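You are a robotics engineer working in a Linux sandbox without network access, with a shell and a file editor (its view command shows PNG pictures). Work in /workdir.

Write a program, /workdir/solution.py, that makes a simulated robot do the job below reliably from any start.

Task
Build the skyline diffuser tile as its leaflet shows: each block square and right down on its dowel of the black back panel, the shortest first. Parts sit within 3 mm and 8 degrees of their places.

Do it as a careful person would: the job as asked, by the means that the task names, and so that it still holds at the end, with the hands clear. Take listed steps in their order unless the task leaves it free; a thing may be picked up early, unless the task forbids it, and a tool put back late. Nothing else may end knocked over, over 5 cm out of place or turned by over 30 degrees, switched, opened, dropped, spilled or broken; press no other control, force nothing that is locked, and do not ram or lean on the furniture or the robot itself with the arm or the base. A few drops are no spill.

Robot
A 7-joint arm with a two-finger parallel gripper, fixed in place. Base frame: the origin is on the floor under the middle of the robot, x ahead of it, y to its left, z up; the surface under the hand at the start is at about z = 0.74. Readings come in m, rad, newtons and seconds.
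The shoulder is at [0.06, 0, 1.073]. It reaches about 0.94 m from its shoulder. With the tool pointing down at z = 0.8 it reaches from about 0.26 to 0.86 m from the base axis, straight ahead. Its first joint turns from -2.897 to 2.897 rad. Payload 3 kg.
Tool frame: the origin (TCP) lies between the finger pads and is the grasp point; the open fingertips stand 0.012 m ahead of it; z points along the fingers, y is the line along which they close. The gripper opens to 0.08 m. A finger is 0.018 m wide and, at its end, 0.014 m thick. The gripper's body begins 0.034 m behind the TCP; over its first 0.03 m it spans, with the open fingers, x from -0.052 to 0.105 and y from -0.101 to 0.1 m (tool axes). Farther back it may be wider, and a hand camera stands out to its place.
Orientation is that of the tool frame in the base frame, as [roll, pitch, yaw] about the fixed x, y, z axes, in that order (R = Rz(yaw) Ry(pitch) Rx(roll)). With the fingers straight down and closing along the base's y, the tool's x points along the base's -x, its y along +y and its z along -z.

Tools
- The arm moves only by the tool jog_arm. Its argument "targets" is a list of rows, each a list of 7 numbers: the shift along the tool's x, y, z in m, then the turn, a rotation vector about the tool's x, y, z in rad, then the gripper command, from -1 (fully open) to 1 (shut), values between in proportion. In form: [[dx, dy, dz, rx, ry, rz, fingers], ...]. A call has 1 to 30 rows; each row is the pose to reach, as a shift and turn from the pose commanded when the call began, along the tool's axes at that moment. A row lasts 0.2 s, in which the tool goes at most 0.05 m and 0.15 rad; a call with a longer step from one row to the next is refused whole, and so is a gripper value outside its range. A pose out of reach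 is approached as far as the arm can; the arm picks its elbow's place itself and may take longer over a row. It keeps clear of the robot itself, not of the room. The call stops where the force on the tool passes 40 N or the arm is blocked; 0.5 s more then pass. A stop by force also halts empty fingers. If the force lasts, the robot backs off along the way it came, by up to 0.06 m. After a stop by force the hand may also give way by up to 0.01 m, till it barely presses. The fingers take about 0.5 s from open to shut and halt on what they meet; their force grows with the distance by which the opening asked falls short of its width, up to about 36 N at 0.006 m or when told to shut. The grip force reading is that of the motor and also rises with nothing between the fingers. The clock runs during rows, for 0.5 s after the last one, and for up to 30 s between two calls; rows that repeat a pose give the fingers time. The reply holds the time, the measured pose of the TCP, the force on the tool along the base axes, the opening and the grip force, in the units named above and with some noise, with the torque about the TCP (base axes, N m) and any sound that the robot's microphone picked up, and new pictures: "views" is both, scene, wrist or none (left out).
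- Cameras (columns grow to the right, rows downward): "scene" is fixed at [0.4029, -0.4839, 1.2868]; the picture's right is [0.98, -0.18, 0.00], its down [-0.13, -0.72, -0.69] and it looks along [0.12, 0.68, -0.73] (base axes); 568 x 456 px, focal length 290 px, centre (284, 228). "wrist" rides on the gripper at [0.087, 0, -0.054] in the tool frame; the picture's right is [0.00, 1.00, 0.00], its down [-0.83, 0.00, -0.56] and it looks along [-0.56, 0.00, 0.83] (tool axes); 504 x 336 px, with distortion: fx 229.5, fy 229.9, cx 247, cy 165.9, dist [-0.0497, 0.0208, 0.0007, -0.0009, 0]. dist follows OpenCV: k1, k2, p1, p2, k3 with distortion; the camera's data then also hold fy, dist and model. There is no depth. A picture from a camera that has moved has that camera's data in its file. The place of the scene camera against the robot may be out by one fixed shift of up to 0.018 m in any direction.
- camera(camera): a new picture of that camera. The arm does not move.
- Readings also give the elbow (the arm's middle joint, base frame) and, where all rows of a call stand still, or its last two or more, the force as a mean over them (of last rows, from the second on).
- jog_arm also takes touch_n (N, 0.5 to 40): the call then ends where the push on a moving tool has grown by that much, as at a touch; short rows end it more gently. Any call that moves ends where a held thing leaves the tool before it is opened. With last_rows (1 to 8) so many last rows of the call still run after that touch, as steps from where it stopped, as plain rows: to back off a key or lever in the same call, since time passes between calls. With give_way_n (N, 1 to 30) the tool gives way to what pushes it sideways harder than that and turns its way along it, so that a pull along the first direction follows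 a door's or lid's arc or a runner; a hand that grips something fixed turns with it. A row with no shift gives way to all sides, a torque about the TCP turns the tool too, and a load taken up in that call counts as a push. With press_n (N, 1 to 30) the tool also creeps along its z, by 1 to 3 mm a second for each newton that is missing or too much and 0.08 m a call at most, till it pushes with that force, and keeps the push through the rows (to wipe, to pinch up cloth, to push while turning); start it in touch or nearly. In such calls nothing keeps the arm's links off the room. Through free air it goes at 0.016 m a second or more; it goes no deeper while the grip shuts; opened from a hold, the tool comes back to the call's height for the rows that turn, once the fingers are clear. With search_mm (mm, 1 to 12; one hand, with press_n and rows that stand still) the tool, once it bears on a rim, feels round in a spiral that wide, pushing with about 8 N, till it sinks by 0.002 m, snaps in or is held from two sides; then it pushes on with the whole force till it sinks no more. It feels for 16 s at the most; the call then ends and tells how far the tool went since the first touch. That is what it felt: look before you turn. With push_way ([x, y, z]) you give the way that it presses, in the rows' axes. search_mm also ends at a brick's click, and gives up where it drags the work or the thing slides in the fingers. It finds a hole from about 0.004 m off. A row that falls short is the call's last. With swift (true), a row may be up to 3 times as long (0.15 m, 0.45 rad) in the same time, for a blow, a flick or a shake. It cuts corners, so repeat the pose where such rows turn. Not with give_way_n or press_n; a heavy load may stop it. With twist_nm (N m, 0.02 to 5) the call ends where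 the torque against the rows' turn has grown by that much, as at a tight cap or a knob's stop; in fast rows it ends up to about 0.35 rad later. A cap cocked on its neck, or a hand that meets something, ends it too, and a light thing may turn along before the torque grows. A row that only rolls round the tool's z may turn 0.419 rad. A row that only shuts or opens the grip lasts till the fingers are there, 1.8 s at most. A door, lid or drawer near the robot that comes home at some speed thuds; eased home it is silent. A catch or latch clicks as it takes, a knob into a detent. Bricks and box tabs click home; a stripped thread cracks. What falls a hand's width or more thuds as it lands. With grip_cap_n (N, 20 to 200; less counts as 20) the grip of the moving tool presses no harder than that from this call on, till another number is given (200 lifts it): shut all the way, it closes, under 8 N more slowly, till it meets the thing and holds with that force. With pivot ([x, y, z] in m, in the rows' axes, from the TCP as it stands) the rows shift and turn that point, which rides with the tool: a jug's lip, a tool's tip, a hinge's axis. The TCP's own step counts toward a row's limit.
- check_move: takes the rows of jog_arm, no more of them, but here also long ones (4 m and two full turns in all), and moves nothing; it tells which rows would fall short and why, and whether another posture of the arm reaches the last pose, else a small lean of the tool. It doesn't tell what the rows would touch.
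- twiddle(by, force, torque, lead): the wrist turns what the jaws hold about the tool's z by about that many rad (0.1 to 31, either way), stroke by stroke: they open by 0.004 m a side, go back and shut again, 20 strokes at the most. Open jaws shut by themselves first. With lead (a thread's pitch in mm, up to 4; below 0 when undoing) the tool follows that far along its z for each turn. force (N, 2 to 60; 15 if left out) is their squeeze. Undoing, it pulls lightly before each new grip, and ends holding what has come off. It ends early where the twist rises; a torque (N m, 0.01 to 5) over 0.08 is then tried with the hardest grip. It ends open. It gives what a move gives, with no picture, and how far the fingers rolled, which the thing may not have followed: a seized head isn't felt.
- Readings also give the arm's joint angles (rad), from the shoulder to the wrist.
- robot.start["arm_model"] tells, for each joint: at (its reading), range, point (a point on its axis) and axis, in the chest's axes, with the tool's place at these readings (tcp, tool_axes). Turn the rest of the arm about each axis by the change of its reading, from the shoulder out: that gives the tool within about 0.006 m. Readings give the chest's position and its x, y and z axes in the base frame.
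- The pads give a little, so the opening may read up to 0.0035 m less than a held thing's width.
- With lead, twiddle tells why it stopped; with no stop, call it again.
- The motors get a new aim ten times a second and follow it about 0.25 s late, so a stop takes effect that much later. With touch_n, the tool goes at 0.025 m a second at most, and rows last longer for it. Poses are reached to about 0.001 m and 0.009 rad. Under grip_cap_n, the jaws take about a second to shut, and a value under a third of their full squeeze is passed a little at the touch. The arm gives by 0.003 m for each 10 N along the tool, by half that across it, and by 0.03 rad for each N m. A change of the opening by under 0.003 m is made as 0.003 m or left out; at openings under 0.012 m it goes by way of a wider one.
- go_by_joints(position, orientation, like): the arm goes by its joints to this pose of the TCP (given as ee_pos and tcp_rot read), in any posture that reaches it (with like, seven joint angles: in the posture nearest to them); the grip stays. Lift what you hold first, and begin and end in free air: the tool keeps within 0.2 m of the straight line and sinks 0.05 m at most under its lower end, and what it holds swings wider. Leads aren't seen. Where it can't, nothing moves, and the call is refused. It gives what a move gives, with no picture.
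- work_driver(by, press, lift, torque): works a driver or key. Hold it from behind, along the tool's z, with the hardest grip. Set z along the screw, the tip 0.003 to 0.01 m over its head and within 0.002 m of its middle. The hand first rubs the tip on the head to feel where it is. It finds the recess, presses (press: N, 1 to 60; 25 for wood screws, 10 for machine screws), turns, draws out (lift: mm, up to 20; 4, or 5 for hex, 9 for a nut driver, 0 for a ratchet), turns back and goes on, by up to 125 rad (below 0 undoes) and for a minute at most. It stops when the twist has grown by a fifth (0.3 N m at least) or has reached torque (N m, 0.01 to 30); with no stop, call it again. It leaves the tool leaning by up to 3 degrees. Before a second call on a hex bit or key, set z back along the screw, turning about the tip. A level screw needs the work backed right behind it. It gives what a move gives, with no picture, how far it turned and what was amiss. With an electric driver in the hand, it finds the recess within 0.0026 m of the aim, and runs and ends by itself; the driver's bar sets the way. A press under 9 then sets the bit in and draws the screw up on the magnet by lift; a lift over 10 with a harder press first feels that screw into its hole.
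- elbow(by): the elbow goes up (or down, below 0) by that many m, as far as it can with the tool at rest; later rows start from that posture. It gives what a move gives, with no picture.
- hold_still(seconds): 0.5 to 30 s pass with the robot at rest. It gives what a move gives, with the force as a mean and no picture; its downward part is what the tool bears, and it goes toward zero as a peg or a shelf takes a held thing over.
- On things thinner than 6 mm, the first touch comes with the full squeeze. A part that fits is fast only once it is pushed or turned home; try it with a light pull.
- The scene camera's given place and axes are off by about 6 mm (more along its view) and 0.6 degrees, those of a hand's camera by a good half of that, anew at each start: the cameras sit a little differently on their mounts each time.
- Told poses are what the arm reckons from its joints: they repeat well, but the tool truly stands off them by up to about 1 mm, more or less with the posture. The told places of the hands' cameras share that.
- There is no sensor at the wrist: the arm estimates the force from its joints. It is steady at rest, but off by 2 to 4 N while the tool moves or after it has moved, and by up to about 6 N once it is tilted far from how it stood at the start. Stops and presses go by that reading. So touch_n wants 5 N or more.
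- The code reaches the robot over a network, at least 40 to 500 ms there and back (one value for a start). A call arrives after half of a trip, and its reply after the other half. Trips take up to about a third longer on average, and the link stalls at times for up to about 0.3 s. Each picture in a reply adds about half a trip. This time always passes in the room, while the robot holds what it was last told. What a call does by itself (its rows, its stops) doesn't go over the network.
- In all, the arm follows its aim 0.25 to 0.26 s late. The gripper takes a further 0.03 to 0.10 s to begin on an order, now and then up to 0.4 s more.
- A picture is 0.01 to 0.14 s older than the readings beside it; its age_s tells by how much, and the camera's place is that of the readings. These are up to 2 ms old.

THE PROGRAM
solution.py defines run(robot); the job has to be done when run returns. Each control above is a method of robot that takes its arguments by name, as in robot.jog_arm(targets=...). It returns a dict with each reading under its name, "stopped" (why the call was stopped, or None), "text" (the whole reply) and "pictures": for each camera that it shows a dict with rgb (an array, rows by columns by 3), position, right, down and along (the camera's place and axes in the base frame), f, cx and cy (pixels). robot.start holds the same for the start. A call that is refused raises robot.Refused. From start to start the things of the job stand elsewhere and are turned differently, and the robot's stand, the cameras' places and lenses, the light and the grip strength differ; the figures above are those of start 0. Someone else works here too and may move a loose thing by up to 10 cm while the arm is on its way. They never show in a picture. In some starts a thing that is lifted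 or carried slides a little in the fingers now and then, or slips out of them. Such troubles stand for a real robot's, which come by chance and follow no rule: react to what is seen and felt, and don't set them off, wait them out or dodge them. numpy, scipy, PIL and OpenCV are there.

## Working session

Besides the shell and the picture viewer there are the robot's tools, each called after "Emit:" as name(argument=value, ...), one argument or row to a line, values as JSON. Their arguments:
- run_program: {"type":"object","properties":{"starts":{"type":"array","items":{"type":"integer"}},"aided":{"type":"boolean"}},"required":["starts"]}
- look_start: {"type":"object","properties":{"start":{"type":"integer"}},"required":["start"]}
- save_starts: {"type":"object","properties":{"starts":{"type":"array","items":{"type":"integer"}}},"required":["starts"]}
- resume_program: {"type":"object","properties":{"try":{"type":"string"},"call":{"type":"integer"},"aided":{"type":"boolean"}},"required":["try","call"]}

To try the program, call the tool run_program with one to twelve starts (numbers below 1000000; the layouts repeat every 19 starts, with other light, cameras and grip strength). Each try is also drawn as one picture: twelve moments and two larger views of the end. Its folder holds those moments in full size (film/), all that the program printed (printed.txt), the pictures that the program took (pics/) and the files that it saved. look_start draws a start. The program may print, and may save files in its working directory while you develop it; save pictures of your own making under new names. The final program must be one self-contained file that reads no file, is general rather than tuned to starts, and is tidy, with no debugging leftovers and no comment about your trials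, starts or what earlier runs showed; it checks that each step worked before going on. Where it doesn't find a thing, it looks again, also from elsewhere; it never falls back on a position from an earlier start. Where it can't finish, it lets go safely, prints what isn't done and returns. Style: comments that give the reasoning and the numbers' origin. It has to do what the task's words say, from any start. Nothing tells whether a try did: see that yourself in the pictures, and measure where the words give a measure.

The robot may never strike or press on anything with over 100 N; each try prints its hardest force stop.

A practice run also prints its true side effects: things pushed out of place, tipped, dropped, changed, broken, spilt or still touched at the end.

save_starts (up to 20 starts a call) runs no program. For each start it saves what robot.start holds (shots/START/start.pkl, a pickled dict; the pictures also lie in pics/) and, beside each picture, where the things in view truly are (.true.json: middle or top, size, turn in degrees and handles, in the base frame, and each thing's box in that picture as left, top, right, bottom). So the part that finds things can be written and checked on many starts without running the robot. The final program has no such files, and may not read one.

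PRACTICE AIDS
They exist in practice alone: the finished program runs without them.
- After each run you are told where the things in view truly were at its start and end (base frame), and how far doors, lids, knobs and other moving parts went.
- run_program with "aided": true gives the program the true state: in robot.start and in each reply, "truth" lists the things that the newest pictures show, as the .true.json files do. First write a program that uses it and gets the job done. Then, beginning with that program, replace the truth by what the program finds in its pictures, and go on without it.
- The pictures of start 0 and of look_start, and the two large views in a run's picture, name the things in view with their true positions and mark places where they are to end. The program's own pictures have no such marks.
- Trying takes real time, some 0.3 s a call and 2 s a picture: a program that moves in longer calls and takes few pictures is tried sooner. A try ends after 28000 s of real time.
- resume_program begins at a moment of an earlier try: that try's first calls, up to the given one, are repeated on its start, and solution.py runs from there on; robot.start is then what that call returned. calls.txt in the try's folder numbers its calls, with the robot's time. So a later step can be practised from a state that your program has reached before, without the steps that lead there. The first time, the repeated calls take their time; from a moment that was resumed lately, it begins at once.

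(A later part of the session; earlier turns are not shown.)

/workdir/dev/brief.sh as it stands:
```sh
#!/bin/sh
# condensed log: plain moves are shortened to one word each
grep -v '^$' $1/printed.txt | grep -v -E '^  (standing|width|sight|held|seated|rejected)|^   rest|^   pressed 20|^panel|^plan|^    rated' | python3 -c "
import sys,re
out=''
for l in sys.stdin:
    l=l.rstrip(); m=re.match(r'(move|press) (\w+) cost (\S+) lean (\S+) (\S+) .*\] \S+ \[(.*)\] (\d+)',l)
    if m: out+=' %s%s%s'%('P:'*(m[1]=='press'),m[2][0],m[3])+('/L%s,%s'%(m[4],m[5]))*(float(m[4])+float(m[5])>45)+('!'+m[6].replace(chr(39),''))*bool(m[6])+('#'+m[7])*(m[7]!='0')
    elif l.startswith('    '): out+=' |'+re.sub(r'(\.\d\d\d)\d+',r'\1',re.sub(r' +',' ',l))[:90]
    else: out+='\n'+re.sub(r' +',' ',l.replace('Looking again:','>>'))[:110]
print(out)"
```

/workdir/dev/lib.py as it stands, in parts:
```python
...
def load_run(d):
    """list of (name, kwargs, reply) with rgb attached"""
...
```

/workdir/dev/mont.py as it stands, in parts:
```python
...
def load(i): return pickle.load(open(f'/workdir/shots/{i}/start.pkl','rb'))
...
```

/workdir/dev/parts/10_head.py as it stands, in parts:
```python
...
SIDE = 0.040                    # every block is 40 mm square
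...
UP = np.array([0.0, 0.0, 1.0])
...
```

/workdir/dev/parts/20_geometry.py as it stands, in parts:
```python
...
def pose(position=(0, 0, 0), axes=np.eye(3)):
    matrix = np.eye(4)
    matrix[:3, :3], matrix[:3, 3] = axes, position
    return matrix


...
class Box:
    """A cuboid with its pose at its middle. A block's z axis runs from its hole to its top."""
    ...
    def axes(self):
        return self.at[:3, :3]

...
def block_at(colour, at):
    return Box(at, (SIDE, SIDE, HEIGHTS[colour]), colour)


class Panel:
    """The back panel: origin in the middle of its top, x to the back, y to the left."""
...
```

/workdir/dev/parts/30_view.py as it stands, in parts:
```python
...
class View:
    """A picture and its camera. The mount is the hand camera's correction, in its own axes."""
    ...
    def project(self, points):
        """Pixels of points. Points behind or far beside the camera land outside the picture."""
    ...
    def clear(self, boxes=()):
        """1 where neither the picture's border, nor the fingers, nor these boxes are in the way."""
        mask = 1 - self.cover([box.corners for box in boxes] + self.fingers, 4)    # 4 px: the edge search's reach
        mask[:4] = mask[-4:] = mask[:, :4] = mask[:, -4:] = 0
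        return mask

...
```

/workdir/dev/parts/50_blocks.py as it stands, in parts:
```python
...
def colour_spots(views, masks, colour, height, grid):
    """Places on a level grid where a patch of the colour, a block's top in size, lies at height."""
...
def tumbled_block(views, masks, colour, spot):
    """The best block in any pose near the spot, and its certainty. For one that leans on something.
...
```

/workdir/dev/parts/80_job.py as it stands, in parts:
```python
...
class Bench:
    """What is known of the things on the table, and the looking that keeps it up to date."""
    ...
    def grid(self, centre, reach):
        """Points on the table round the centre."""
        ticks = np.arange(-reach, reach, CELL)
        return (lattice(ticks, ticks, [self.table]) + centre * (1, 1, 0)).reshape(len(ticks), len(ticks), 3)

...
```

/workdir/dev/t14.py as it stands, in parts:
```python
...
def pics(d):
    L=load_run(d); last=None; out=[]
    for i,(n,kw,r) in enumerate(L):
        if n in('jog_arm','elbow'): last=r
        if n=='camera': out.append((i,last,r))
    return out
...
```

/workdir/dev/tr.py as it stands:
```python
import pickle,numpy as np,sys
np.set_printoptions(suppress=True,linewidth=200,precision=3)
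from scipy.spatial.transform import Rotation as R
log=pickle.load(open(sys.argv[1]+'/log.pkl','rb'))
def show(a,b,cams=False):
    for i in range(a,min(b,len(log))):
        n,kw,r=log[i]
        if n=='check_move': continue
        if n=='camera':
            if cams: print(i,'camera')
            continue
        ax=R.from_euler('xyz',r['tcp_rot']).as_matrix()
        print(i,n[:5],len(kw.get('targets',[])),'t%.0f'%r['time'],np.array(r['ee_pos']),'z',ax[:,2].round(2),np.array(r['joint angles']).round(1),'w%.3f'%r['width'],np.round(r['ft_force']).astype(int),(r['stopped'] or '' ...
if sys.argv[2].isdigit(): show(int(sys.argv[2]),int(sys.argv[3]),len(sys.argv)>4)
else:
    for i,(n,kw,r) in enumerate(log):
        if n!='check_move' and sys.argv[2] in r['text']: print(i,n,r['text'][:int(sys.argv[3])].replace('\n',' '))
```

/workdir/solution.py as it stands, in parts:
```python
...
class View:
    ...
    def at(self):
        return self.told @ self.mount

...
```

```bash
cd /workdir; for s in 1013 1009 1018 1011; do echo "== $s"; dev/brief.sh runs/020_start$s | sed -E 's/ \| holes [^|]*//; s/ examine/ ex/' | cut -c1-200 | head -40; done
```

```text
== 1013
 w4.0 w4.2
>> the block slipped out of the fingers.
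 ex white [0.924 0.58 0.754] 0
 ex white [0.435 0.341 0.76 ] 4| found white [0.438 0.341 0.76 ] [-0.33 0.94 0. ] 0.62 w4.5
 ex white [0.669 0.245 0.76 ] 4 | tumbled 0.58| found white [0.669 0.244 0.76 ] [-0.37 0.93 0. ] 0.56 w23.8/L30,38!grey g5.1
>> a move was stopped: stopped in row 5: the held thing left the tool; the commanded pose is now the measured 
 ex grey [0.62 0.348 0.777] 4 | tumbled 0.52| found grey [0.619 0.347 0.776] [-0. 0. 1.] 0.48 w23.8/L30,38!grey g6.0
 ex grey [0.279 0.605 0.777] 4| found grey [0.280 0.604 0.776] [-0. 0. 1.] 0.63 w7.8/L30,38
 ex white [0.429 0.245 0.76 ] 4| found white [0.427 0.246 0.754 ] [-0. 0. 1.] 0.63 w3.2
>> the block slipped out of the fingers.
 ex white [0.293 0.399 0.754] 4
 gone? orange [0.286 0.477 0.762] 0.42 2.92 | tumbled 0.54| found white [0.292 0.399 0.754 ] [-0. 0. 1.] 0.49
 ex orange [0.285 0.482 0.76 ] 4| found orange [0.282 0.479 0.761] [0. 0. 1.] 0.73 w19.8!grey g2.6
 ex grey [0.429 0.245 0.777] 4| found grey [0.428 0.244 0.776] [-0. 0. 1.] 0.73 w3.8
 gone? teal [0.301 0.344 0.769] 0.32 0.93
>> a block near the hand has been moved. w8.3
 gone? teal [0.301 0.344 0.769] 0.51 1.0 o1.2
>> the block slipped out of the fingers.
 ex orange [0.602 0.161 0.762] 4| found orange [0.601 0.160 0.761] [-0. -0. 1.] 0.69 o2.2 o3.2 t0.5 t1.3 g0.8
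>> the block slipped out of the fingers.
 ex grey [0.549 0.287 0.76 ] 4 | tumbled 0.57| found grey [0.525 0.285 0.76 ] [0.99 0.16 0. ] 0.55 g7.7/L40,39
>> the block slipped out of the fingers.
 ex grey [0.609 0.221 0.76 ] 4 | tumbled 0.45| found grey [0.585 0.217 0.76 ] [ 1. -0.08 0. ] 0.43 g7.7/L40,39
 ex grey [0.579 0.215 0.78 ] 4 | tumbled 0.52| found grey [0.571 0.217 0.776] [-0. 0. 1.] 0.52 g1.0 g1.2
>> the block slipped out of the fingers.
 ex grey [0.366 0.674 0.76 ] 4| found grey [0.349 0.664 0.76 ] [0.81 0.59 0. ] 0.64 g7.2
 ex grey [0.549 0.245 0.76 ] 4| found grey [0.549 0.245 0.76 ] [ 0.45 -0.89 0. ] 0.65 g8.0/L40,39
 ex grey [0.549 0.245 0.78 ] 1
>> the grey block is not seen where it was left.
 unwound [ 0.5 -0.5 0. 2.4 0. 1.2 0.1]
 ex grey [0.542 0.247 0.777] 4| found grey [0.541 0.247 0.776] [-0. 0. 1.] 0.6 g0.9
 slid? [-1.5, -0.7, 0.7, 0.8, -14.7, -1.1] share 0.90 b0.5 b1.0
10 of 10 blocks are on their dowels.
== 1009

 ex brown [0.312 0.383 0.784] 4 | tumbled 0.58| found brown [0.311 0.383 0.784 ] [-0. -0. 1.] 0.59
 ex white [ 0.577 -0.125 0.76 ] 1
 ex white [0.502 0.631 0.76 ] 4 | tumbled 0.12
 ex white [ 0.79 -0.107 0.76 ] 2 | tumbled 0.14
 ex orange [0.652 0.148 0.76 ] 4| found orange [0.671 0.141 0.761] [-0. 0. 1.] 0.63
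 ex grey [0.655 0.352 0.76 ] 4 | tumbled 0.61| found grey [0.670 0.354 0.776] [-0.01 0.01 1. ] 0.56
 ex white [0.316 0.259 0.76 ] 4 | tumbled 0.54| found white [0.390 0.290 0.754 ] [-0. 0. 1.] 0.52 w6.6 w5.4 o3.1 o5.4 t1.3 t1.2 g2.4 g4.1 b0.6 b1.3
10 of 10 blocks are on their dowels.
== 1018
 w8.4 w6.8 o2.3
>> the block slipped out of the fingers.
 ex orange [ 0.53 -0.057 0.762] 4| found orange [ 0.530 -0.057 0.761] [-0. 0. 1.] 0.76 o4.6 o9.7/L30,30 t0.4 t0.8 g1.1
>> the block slipped out of the fingers.
 ex grey [ 0.575 -0.046 0.76 ] 4| found grey [ 0.588 -0.032 0.76 ] [-0.48 -0.88 -0. ] 0.61 g24.3/L30,49!brown b2.8
 ex brown [0.68 0.125 0.784] 4 | tumbled 0.76| found brown [0.679 0.123 0.784] [-0.01 0.01 1. ] 0.71 g8.3/L30,49
 ex grey [ 0.47 -0.115 0.78 ] 4| found grey [ 0.477 -0.117 0.776] [0. 0. 1.] 0.75 g1.0
>> the block slipped out of the fingers.
 ex grey [ 0.548 -0.025 0.76 ] 4| found grey [ 0.544 -0.051 0.76 ] [-0.36 -0.93 -0. ] 0.61 g7.8/L40,39
 ex grey [ 0.53 -0.145 0.78 ] 4| found grey [ 0.521 -0.142 0.776] [0. 0. 1.] 0.74 g1.5
>> the block slipped out of the fingers.
 ex grey [ 0.524 -0.144 0.777] 4| found grey [ 0.523 -0.144 0.776] [-0. 0. 1.] 0.72 g1.7 g2.3 b0.6 b0.7
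10 of 10 blocks are on their dowels.
== 1011
 w21.6!brown b2.2
 ex brown [ 0.41 -0.195 0.784] 4 | tumbled 0.48| found brown [ 0.409 -0.192 0.784 ] [-0. -0. 1.] 0.46 w4.2 w6.5 o1.9 o4.9 t0.8 t2.9 g0.9 g1.5 b0.6
>> the block slipped out of the fingers.
 ex brown [ 0.635 -0.189 0.76 ] 4 | tumbled 0.39| found brown [ 0.633 -0.161 0.759] [ 0.21 -0.98 0.01] 0.34 b5.5
 ex brown [0.38 0.285 0.76 ] 4 | tumbled 0.6| found brown [0.379 0.286 0.759] [ 0.67 -0.75 0.01] 0.55 b8.0/L40,40
 ex brown [0.38 0.285 0.787] 4 | tumbled 0.61| found brown [0.379 0.276 0.784 ] [-0. 0. 1.] 0.58 b1.7 b0.7
10 of 10 blocks are on their dowels.
```

```bash
cd /workdir; grep -v '^$' runs/020_start1014/printed.txt | awk '/slipped/{c++} c>=4' | head -32 | cut -c1-150; grep -v '^$' runs/020_start1014/printed.txt | grep -B6 -m4 slipped | tail -7| cut -c1-150; ls runs/020_start1014/pics | head -4; ls runs/020_start1014/pics | wc -l; cat dev/lib.py; cat dev/m.py
```

```text
Looking again: the block slipped out of the fingers.
  seated (0, 0) [  0.4  -0.1   0.3 -61.9] shown 0.50 share 0.35
  seated (1, 2) [-0.  -0.  -1.3 16.4] shown 0.07 share 0.45
  seated (0, 1) [ 0.8 -0.  -0.4 19.5] shown 0.28 share 0.98
  seated (1, 3) [ 0.   0.   0.5 -2. ] shown 0.02 share 0.40
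  seated (0, 3) [ 0.4  0.7 -0.4  7.6] shown 0.65 share 0.96
  seated (1, 0) [ 0.5  0.4 -0.   0.2] shown 0.52 share 0.98
  seated (0, 2) [ 0.4  0.8 -0.7  3.1] shown 0.57 share 0.80
  seated (1, 4) [-0.3  0.6 -0.6 12. ] shown 0.55 share 0.91
  examine white [0.764 0.409 0.76 ] 2
    rated [0.07, 0.05, 0.02, 0.01, 0.03, 0.02, 0.02, 0.03]
    tumbled 0.1
  examine white [0.425 0.697 0.76 ] 3
    rated [0.05, 0.06, 0.06, 0.01, 0.05, 0.01, 0.02, 0.02]
    tumbled 0.21
  examine white [0.698 0.46  0.76 ] 2
    rated [0.01, 0.02, 0.01, 0.02, 0.02, 0.04]
    tumbled 0.15
  examine white [0.494 0.643 0.76 ] 3
    rated [0.07, 0.05, 0.06, 0.08, 0.03, 0.09, 0.09, 0.13]
    tumbled 0.33
  examine brown [0.329 0.835 0.76 ] 1
  examine brown [0.107 0.649 0.76 ] 2
    rated [0.01, 0.01, 0.01, 0.57, 0.01, 0.02, 0.03, 0.03]
    tumbled 0.13
  examine brown [0.347 0.589 0.76 ] 4
    rated [0.0, 0.01, 0.01, 0.02, 0.05, 0.0, 0.02, 0.01]
    tumbled 0.29
  examine brown [0.881 0.142 0.76 ] 3
    rated [0.02, 0.03, 0.01, 0.02, 0.0, 0.0, 0.01, 0.02]
    tumbled 0.05
  examine white [0.518 0.61  0.76 ] 3
  seated (1, 4) [-0.6  0.4 -0.6  0.4] shown 0.56 share 0.87
move brown cost 0.6 lean 0 0 twist -26 -4 [0.    0.    0.034] 0.068 [] 0
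  sight [ 0.3  0.4 -0.   3. ] share 1.00
  sight [ 0.3 -0.2 -0.  -5.6] share 0.71
  sight [ 0.1  0.1 -0.  -0.5] share 0.75
  width 0.0401 39.3
Looking again: the block slipped out of the fingers.
000_scene.json
000_scene.png
000_wrist.json
000_wrist.png
1234
import glob,pickle,os,sys,json
for f in sorted(glob.glob('/workdir/dev/parts/*.py')):
    exec(compile(open(f).read(),f,'exec'))
def shot(i): return pickle.load(open(f'/workdir/shots/{i}/start.pkl','rb'))
def load_run(d):
    """list of (name, kwargs, reply) with rgb attached"""
    L=pickle.load(open(d+'/log.pkl','rb'))
    files={c:sorted(glob.glob(d+f'/pics/*_{c}.png')) for c in('wrist','scene')}; n={'wrist':0,'scene':0}
    for name,kw,r in L:
        for c,p in r.get('pictures',{}).items():
            p['file']=files[c][n[c]]; p['rgb']=cv2.imread(files[c][n[c]])[...,::-1]; n[c]+=1
    return L
import cv2,sys,numpy as np
# usage: m.py out cols scale files...
out,cols,sc=sys.argv[1],int(sys.argv[2]),float(sys.argv[3])
ims=[]
for f in sys.argv[4:]:
    im=cv2.resize(cv2.imread(f),None,fx=sc,fy=sc,interpolation=cv2.INTER_CUBIC if sc>1 else cv2.INTER_AREA)
    cv2.putText(im,f.split('/')[-1][:-4],(5,18),0,0.55,(0,255,255),2); ims.append(im)
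H=max(i.shape[0] for i in ims);W=max(i.shape[1] for i in ims)
ims=[cv2.copyMakeBorder(i,0,H-i.shape[0],0,W-i.shape[1],0) for i in ims]
while len(ims)%cols: ims.append(np.zeros_like(ims[0]))
cv2.imwrite(out,np.vstack([np.hstack(ims[k:k+cols]) for k in range(0,len(ims),cols)]))
```

```bash
cd /workdir/dev; export OMP_NUM_THREADS=1 OPENBLAS_NUM_THREADS=1; cat > pics.py <<'E'
# pics.py run marker_index n_from n_to : montage of the pictures following the k-th slip (or call index)
import pickle,sys,glob,os,numpy as np
d=sys.argv[1]; L=pickle.load(open(d+'/log.pkl','rb'))
files=sorted(glob.glob(d+'/pics/*_wrist.png')); n=0; idx=[]
for i,(name,kw,r) in enumerate(L):
    if 'wrist' in r.get('pictures',{}): idx.append((i,files[n])); n+=1
slips=[i for i,(name,kw,r) in enumerate(L) if name=='jog_arm' and 'left the tool' in (r['stopped'] or '')]
print('slips at',slips)
a=sys.argv[2]; c=slips[int(a[1:])] if a[0]=='s' else int(a)
after=[(i,f) for i,f in idx if i>=c]
pick=[after[int(k)] for k in sys.argv[3].split(',')]
print([i for i,_ in pick])
os.system('python3 /workdir/dev/m.py /tmp/m.png %s %s '%(sys.argv[4],sys.argv[5])+' '.join(f for _,f in pick))
E
python3 pics.py ../runs/020_start1014 s3 0,1,2,3,21,22,23,24 3 0.9
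```

```text
slips at [150, 198, 338, 532]
[537, 540, 543, 546, 622, 627, 630, 634]
```

View /tmp/m.png

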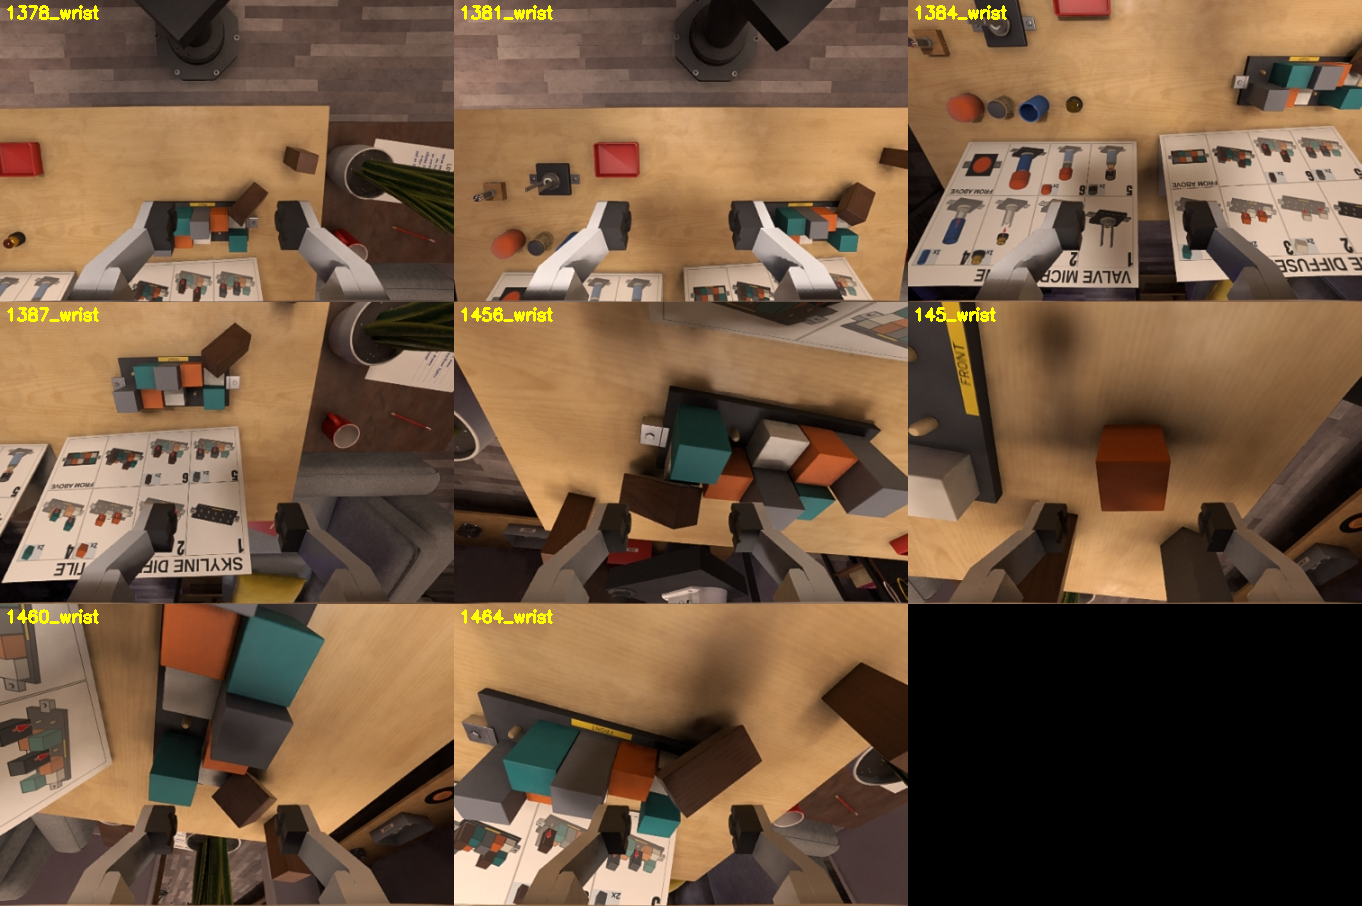

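```bash
cd /workdir/dev; export OMP_NUM_THREADS=1 OPENBLAS_NUM_THREADS=1
sed -i "s/sorted(glob.glob(d+f'\/pics\/\*_{c}.png'))/sorted(glob.glob(d+f'\/pics\/*_{c}.png'),key=lambda f:int(f.split('\/')[-1].split('_')[0]))/" lib.py
sed -i "s/sorted(glob.glob(d+'\/pics\/\*_wrist.png'))/sorted(glob.glob(d+'\/pics\/*_wrist.png'),key=lambda f:int(f.split('\/')[-1].split('_')[0]))/" pics.py
cat > replay.py <<'E'
# replays a logged run through the current (or the run's own) code; hooks can capture state
import sys,pickle,copy,io,contextlib
from lib import *
class Done(BaseException): pass
class Fake:
    class Refused(Exception): pass
    def __init__(s,L,stop=10**9): s.L=L; s.i=1; s.start=L[0][2]; s.stop=stop
    def __getattr__(s,name):
        if name.startswith('__'): raise AttributeError(name)
        def call(**kw):
            if s.i>=min(len(s.L),s.stop): raise Done
            n,k,r=s.L[s.i]
            if n!=name: print('DIVERGED',s.i,n,name,file=sys.stderr); raise Done
            s.i+=1; return r
        return call
def harvest(d,stop=10**9):
    """all examine cases of a run, by the run's own program: (call, colour, spot, views, state)"""
    L=load_run(d); G={}
    src=open(d+'/solution.py').read().split('\n_run = run')[0]
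    exec(compile(src,d,'exec'),G)
    fake=Fake(L,stop); cases=[]
    orig=G['Bench'].locate
    def box(b): return (b.at.copy(),b.size.copy(),b.colour)
    def locate(self,views,colour,spot):
        out=orig(self,views,colour,spot)
        cases.append(dict(run=d,call=fake.i,colour=colour,spot=spot,calls=[v.call for v in views],mount=self.arm.mount,panel=self.panel.at,plan=self.plan,
            leaflets=[box(b) for b in self.leaflets],loose=[box(b) for b in self.loose],placed={s:box(b) for s,b in self.placed.items()},
            found=box(out[0]) if out[0] else None,sure=out[1],replies=[v.reply for v in views]))
        return out
    G['Bench'].locate=locate
    def look(self):
        p=self.robot.camera(camera='wrist'); r={**self.reply,**p}; v=G['View'](r,mount=self.mount); v.call=fake.i-1; v.reply=r; return v
    G['Arm'].look=look
    with contextlib.redirect_stdout(io.StringIO()):
        try: G['run'](fake)
        except Done: pass
    return cases
if __name__=='__main__':
    import os; os.makedirs('cases',exist_ok=True)
    for a in sys.argv[1:]:
        d,*stop=a.split(':'); c=harvest(d,int(stop[0]) if stop else 10**9); pickle.dump(c,open('cases/'+d.split('/')[-1]+'.pkl','wb')); print(d,len(c),flush=True)
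E
(python3 replay.py ../runs/020_start1014:1100 ../runs/020_start1007 ../runs/020_start1009 ../runs/020_start1011 ../runs/019_start40 ../runs/019_start41 & python3 replay.py ../runs/020_start1008 ../runs/020_start1013 ../runs/020_start1018 ../runs/019_start47 ; wait) 2>&1 | tail -20
```

```text
../runs/020_start1014 40
../runs/020_start1008 40
../runs/020_start1007 8
../runs/020_start1009 6
../runs/020_start1011 4
../runs/020_start1013 15
../runs/019_start40 3
../runs/020_start1018 7
../runs/019_start41 2
../runs/019_start47 8
```

```bash
cd /workdir/dev; export OMP_NUM_THREADS=1 OPENBLAS_NUM_THREADS=1; cat > cs.py <<'E'
from lib import *
import time,io,contextlib
np.set_printoptions(suppress=True,linewidth=200,precision=3)
def cases(pat='*'):
    return [c for f in sorted(glob.glob('/workdir/dev/cases/%s.pkl'%pat)) for c in pickle.load(open(f,'rb'))]
def setup(c):
    b=Bench(None); b.panel=Panel(c['panel']); b.plan=c['plan']
    b.leaflets=[Box(*x) for x in c['leaflets']]; b.loose=[Box(*x) for x in c['loose']]; b.placed={s:Box(*x) for s,x in c['placed'].items()}
    return b,[View(r,mount=c['mount']) for r in c['replies']]
def draw(views,boxes,out,masks=None,sc=1.0,cols=2):
    ims=[]
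    for k,v in enumerate(views):
        im=np.clip(v.rgb*1.3,0,255)[...,::-1].copy()
        if masks is not None: im[...,0]=np.where(masks[k]<0.5,np.minimum(im[...,0]+70,255),im[...,0])
        im=cv2.resize(im.astype(np.uint8),None,fx=sc,fy=sc)
        for box,col in boxes:
            P=v.project(box.corners)*sc
            for i in range(8):
                for j in (1,2,4):
                    if i&j==0: cv2.line(im,tuple(np.rint(P[i]).astype(int).tolist()),tuple(np.rint(P[i|j]).astype(int).tolist()),col,1)
        ims.append(im)
    while len(ims)%cols: ims.append(ims[0]*0)
    cv2.imwrite(out,np.vstack([np.hstack(ims[k:k+cols]) for k in range(0,len(ims),cols)]))
E
cat > t30.py <<'E'
from cs import *
C=[c for c in cases('020_start1014') if c['colour']=='brown' and abs(c['spot'][0]-0.345)<0.02 and abs(c['spot'][1]-0.589)<0.02]
c=C[0]; b,views=setup(c); print(len(C),c['call'])
masks=[v.clear(b.blocks) for v in views]; grid=b.grid(c['spot'],0.1)
tops=[top for h in (0.025,SIDE,0.06,0.08) for top in colour_spots(views,masks,'brown',h,grid)[:1]]
print(np.array(tops)); rough=np.median(tops,axis=0)
masks=b.masks(views,block_at('brown',pose(rough-UP*SIDE/2)))
t=time.time(); blk,s=tumbled_block(views,masks,'brown',rough-UP*0.015); print(blk.centre,blk.axes[:,2],s,time.time()-t)
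blk2,s=tumbled_block(views,masks,'brown',np.array([0.309,0.579,0.785])); print(blk2.centre,blk2.axes[:,2],s)
draw(views,[(blk,(0,0,255)),(blk2,(0,255,0))],'/tmp/m.png',masks,1.2)
E
python3 t30.py
```

```text
4 618
[[0.352 0.537 0.765]
 [0.352 0.54  0.78 ]
 [0.286 0.579 0.8  ]
 [0.322 0.573 0.82 ]]
[0.341 0.587 0.781] [-0.515 -0.468  0.718] 0.28944801736422987 1.406581163406372
[0.309 0.579 0.785] [-0.845  0.123 -0.521] 0.651778074587674
```

View /tmp/m.png

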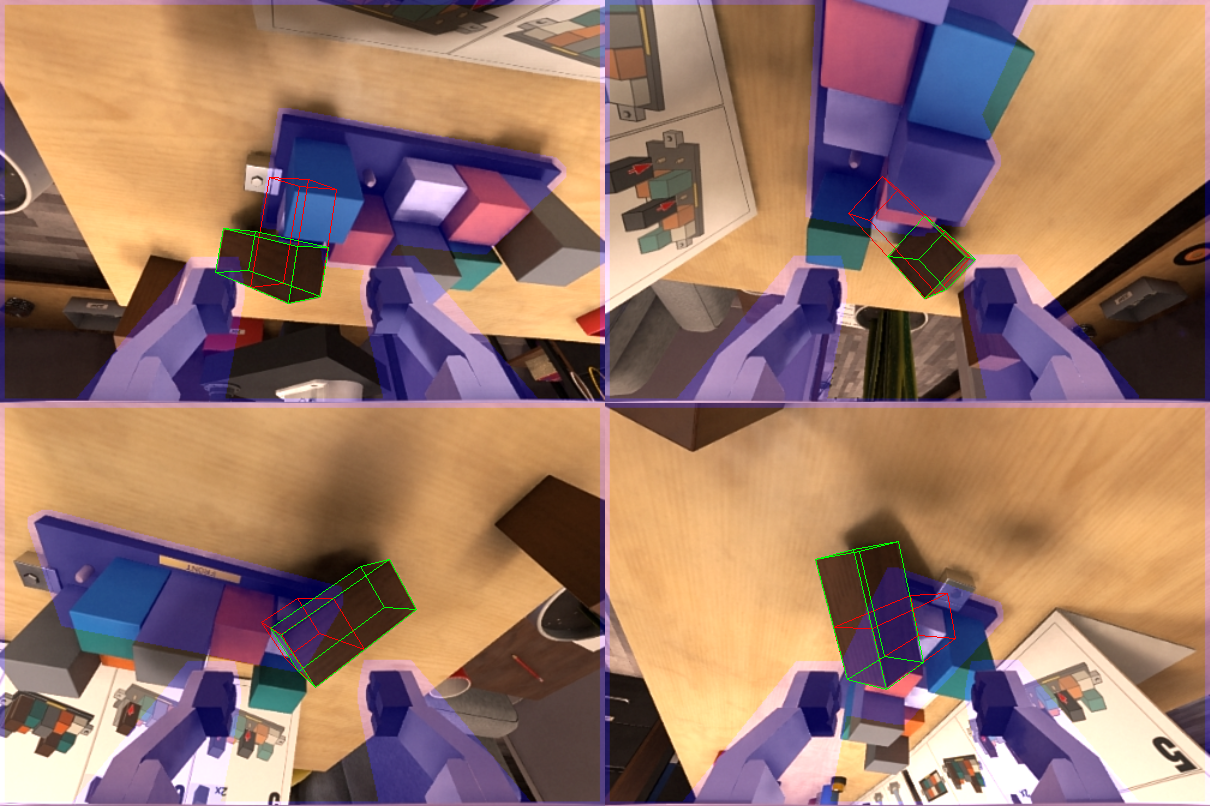

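```bash
cd /workdir; python3 - <<'E'
import pickle
L=pickle.load(open('runs/020_start1007/log.pkl','rb'))
for i,(n,k,r) in enumerate(L):
    s=r.get('stopped')
    if s and 'as much as was asked' not in s: print(i,n,s[:150])
E
grep -v '^$' runs/020_start1007/printed.txt | grep -B9 'does not reach' | cut -c1-140
```

```text
246 jog_arm stopped in row 13: the held thing left the tool; the commanded pose is now the measured one
321 jog_arm stopped in row 8: the arm was blocked (hand on something outside); the commanded pose is now the measured one
323 jog_arm stopped in row 3: the force on the tool passed its limit at 49 N (the readings are from after the stop); the commanded pose is now the measured one
325 jog_arm stopped in row 5: the force on the tool passed its limit at 43 N (the readings are from after the stop); the commanded pose is now the measured one
326 jog_arm stopped in row 20: the arm was blocked (hand on something outside); the commanded pose is now the measured one
327 jog_arm stopped in row 1: the arm was blocked; the commanded pose is now the measured one
    tumbled 0.09
    holes None 0.05234314362928487
    found brown [0.6167 0.1629 0.784 ] [-0.  0.  1.] 0.56
move grey cost 9.6 lean 10 55 twist 115 -87 [ 0.     0.    -0.026] 0.068 [] 0
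  sight [ 0.1  0.5 -0.  -3.4] share 0.96
  sight [-0.2 -0.6 -0.  -4.6] share 0.65
  sight [-0.3  1.2 -0.  -7. ] share 0.80
  width 0.0400 20.8
  held [-0.4 -0.3  0.2  3.6  2.5 -1.1] share 1.00
Looking again: the block does not reach the table.
```

```bash
cd /workdir; python3 dev/tr.py runs/020_start1007 305 332 | cut -c1-190; python3 - <<'E'
import pickle
s=pickle.load(open('/workdir/shots/0/start.pkl','rb'))
print(s['arm_model'])
E
```

```text
305 jog_a 3 t474 [0.657 0.128 0.893] z [-0.11  0.14 -0.98] [-0.2  0.5  0.4  1.9 -0.   0.9 -2. ] w0.068 [ 0 -1  1]  
306 jog_a 3 t477 [0.656 0.129 0.84 ] z [-0.11  0.14 -0.98] [-0.2  0.6  0.4  1.9 -0.1  0.8 -2. ] w0.068 [-2  1  2]  
308 jog_a 3 t478 [0.656 0.129 0.84 ] z [-0.1   0.14 -0.99] [-0.2  0.6  0.4  1.9 -0.1  0.7 -2. ] w0.068 [-2  1  2]  
309 jog_a 2 t480 [0.656 0.128 0.803] z [-0.1   0.14 -0.99] [-0.2  0.7  0.4  1.9 -0.1  0.7 -2. ] w0.068 [ 0  0 -1]  
311 jog_a 3 t482 [0.656 0.127 0.803] z [-0.1   0.14 -0.99] [-0.2  0.7  0.4  1.9 -0.1  0.7 -2. ] w0.040 [ 0  0 -1]  
312 jog_a 20 t487 [0.632 0.095 0.913] z [-0.   -0.04 -1.  ] [-0.1  0.3  0.2  2.1 -0.2  0.8 -1.2] w0.040 [ 0 -1  1]  
313 jog_a 20 t491 [0.565 0.001 0.913] z [-0.52  0.31 -0.8 ] [-0.1  0.4 -0.   1.9  0.3  1.4  0.3] w0.040 [-1  0 -1]  
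314 jog_a 20 t496 [ 0.528 -0.049  0.903] z [ 0.04  0.82 -0.57] [-0.3  0.3 -0.1  2.3  1.   1.3  0.6] w0.040 [ 0 -2  0]  
315 jog_a 6 t498 [ 0.529 -0.05   0.815] z [ 0.05  0.82 -0.57] [-0.2  0.5 -0.1  2.2  1.1  1.2  0.4] w0.040 [ 0 -2  0]  
317 jog_a 4 t499 [ 0.529 -0.049  0.798] z [ 0.05  0.82 -0.57] [-0.2  0.5 -0.1  2.2  1.1  1.2  0.4] w0.040 [ 1 -1  1]  
318 jog_a 14 t503 [ 0.529 -0.05   0.769] z [ 0.05  0.83 -0.56] [-0.3  0.6 -0.1  2.2  1.1  1.2  0.4] w0.040 [ 0 -2  6]  
319 jog_a 20 t507 [ 0.528 -0.058  1.158] z [ 0.05  0.88 -0.47] [-0.3 -0.1 -0.2  2.1  0.9  1.7  1. ] w0.040 [ 2 -1  0]  
320 jog_a 20 t512 [ 0.53  -0.208  1.154] z [0.01 0.17 0.99] [-0.8  0.6  0.2  2.2  2.3  2.8  1.4] w0.040 [-4  1  0]  
321 jog_a 18 t514 [ 0.528 -0.208  1.024] z [0.   0.18 0.98] [-0.6  1.   0.   2.   2.2  3.   1.2] w0.040 [-3  2 -2] stopped in row 8: the arm was blocked (h 
322 jog_a 20 t518 [ 0.53  -0.027  1.05 ] z [0.   0.17 0.99] [-0.3  0.8  0.   2.2  2.   2.9  0.7] w0.040 [-3  0  0]  
323 jog_a 13 t520 [ 0.53  -0.027  1.023] z [0.01 0.17 0.99] [-0.4  0.9  0.1  2.1  1.9  2.9  0.6] w0.040 [-4  1 -1] stopped in row 3: the force on the tool  
324 jog_a 20 t524 [ 0.589 -0.268  1.116] z [0.01 0.17 0.99] [-0.9  0.9  0.3  1.8  2.3  2.6  1.5] w0.040 [-4  2 -1]  
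325 jog_a 15 t526 [ 0.59  -0.267  1.024] z [0.01 0.17 0.99] [-0.8  1.1  0.2  1.7  2.2  2.7  1.4] w0.040 [-4  1  0] stopped in row 5: the force on the tool  
326 jog_a 20 t530 [ 0.528 -0.118  1.024] z [-0.    0.17  0.99] [-0.6  0.9  0.1  2.   1.9  2.9  0.8] w0.040 [-4  2 -1] stopped in row 20: the arm was blocked ( 
327 jog_a 20 t531 [ 0.528 -0.119  1.024] z [-0.    0.17  0.99] [-0.6  0.9  0.1  2.   1.9  2.9  0.8] w0.040 [-4  2 -1] stopped in row 1: the arm was blocked; t 
328 jog_a 3 t532 [ 0.528 -0.119  1.024] z [-0.01  0.16  0.99] [-0.6  0.9  0.1  2.   1.9  2.9  0.8] w0.052 [-4  2 -1]  
329 jog_a 3 t534 [ 0.528 -0.119  1.024] z [-0.01  0.16  0.99] [-0.6  0.9  0.1  2.   1.9  2.9  0.8] w0.052 [-4  2 -1]  
330 jog_a 7 t536 [ 0.528 -0.119  1.09 ] z [-0.01  0.16  0.99] [-0.7  0.8  0.2  2.2  2.   2.8  0.9] w0.052 [-4  0 -1]  
331 go_by 0 t539 [ 0.436 -0.111  1.14 ] z [ 0.  0. -1.] [-0.3 -0.5 -0.   2.4 -0.   1.3 -0. ] w0.052 [0 0 2]  
{'at': [0.21171, -0.15813, -0.33947, 2.39424, -0.06789, 0.89972, -0.08203], 'range': [[-2.86234, 2.86234], [-1.72788, 1.72788], [-2.86234, 2.86234], [0.10472, 3.03687], [-2.86234, 2.86234], [-0.57596, 3.12414], [-3.64774, 2.07694]], 'point': [[0.06, 0.0, 0.0], [0.06, 0.0, 0.0], [0.0114, -0.0105, 0.3121], [0.0923, -0.0212, 0.3243], [0.4422, -0.0555, 0.1492], [0.4422, -0.0555, 0.1492], [0.5296, -0.0627, 0.042]], 'axis': [[0.0, 0.0, 1.0], [-0.2102, 0.9777, 0.0], [-0.1539, -0.0331, 0.9875], [0.1233, 0.991, 0.0524], [0.7792, -0.064, -0.6235], [0.0814, 0.9967, -0.0006], [-0.0022, -0.0004, -1.0]], 'slides': [False, False, False, False, False, False, False], 'tcp': [0.5294, -0.0627, -0.058], 'tool_axes': [[-1.0, -0.0005, 0.0022], [-0.0005, 1.0, -0.0004], [-0.0022, -0.0004, -1.0]]}
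```

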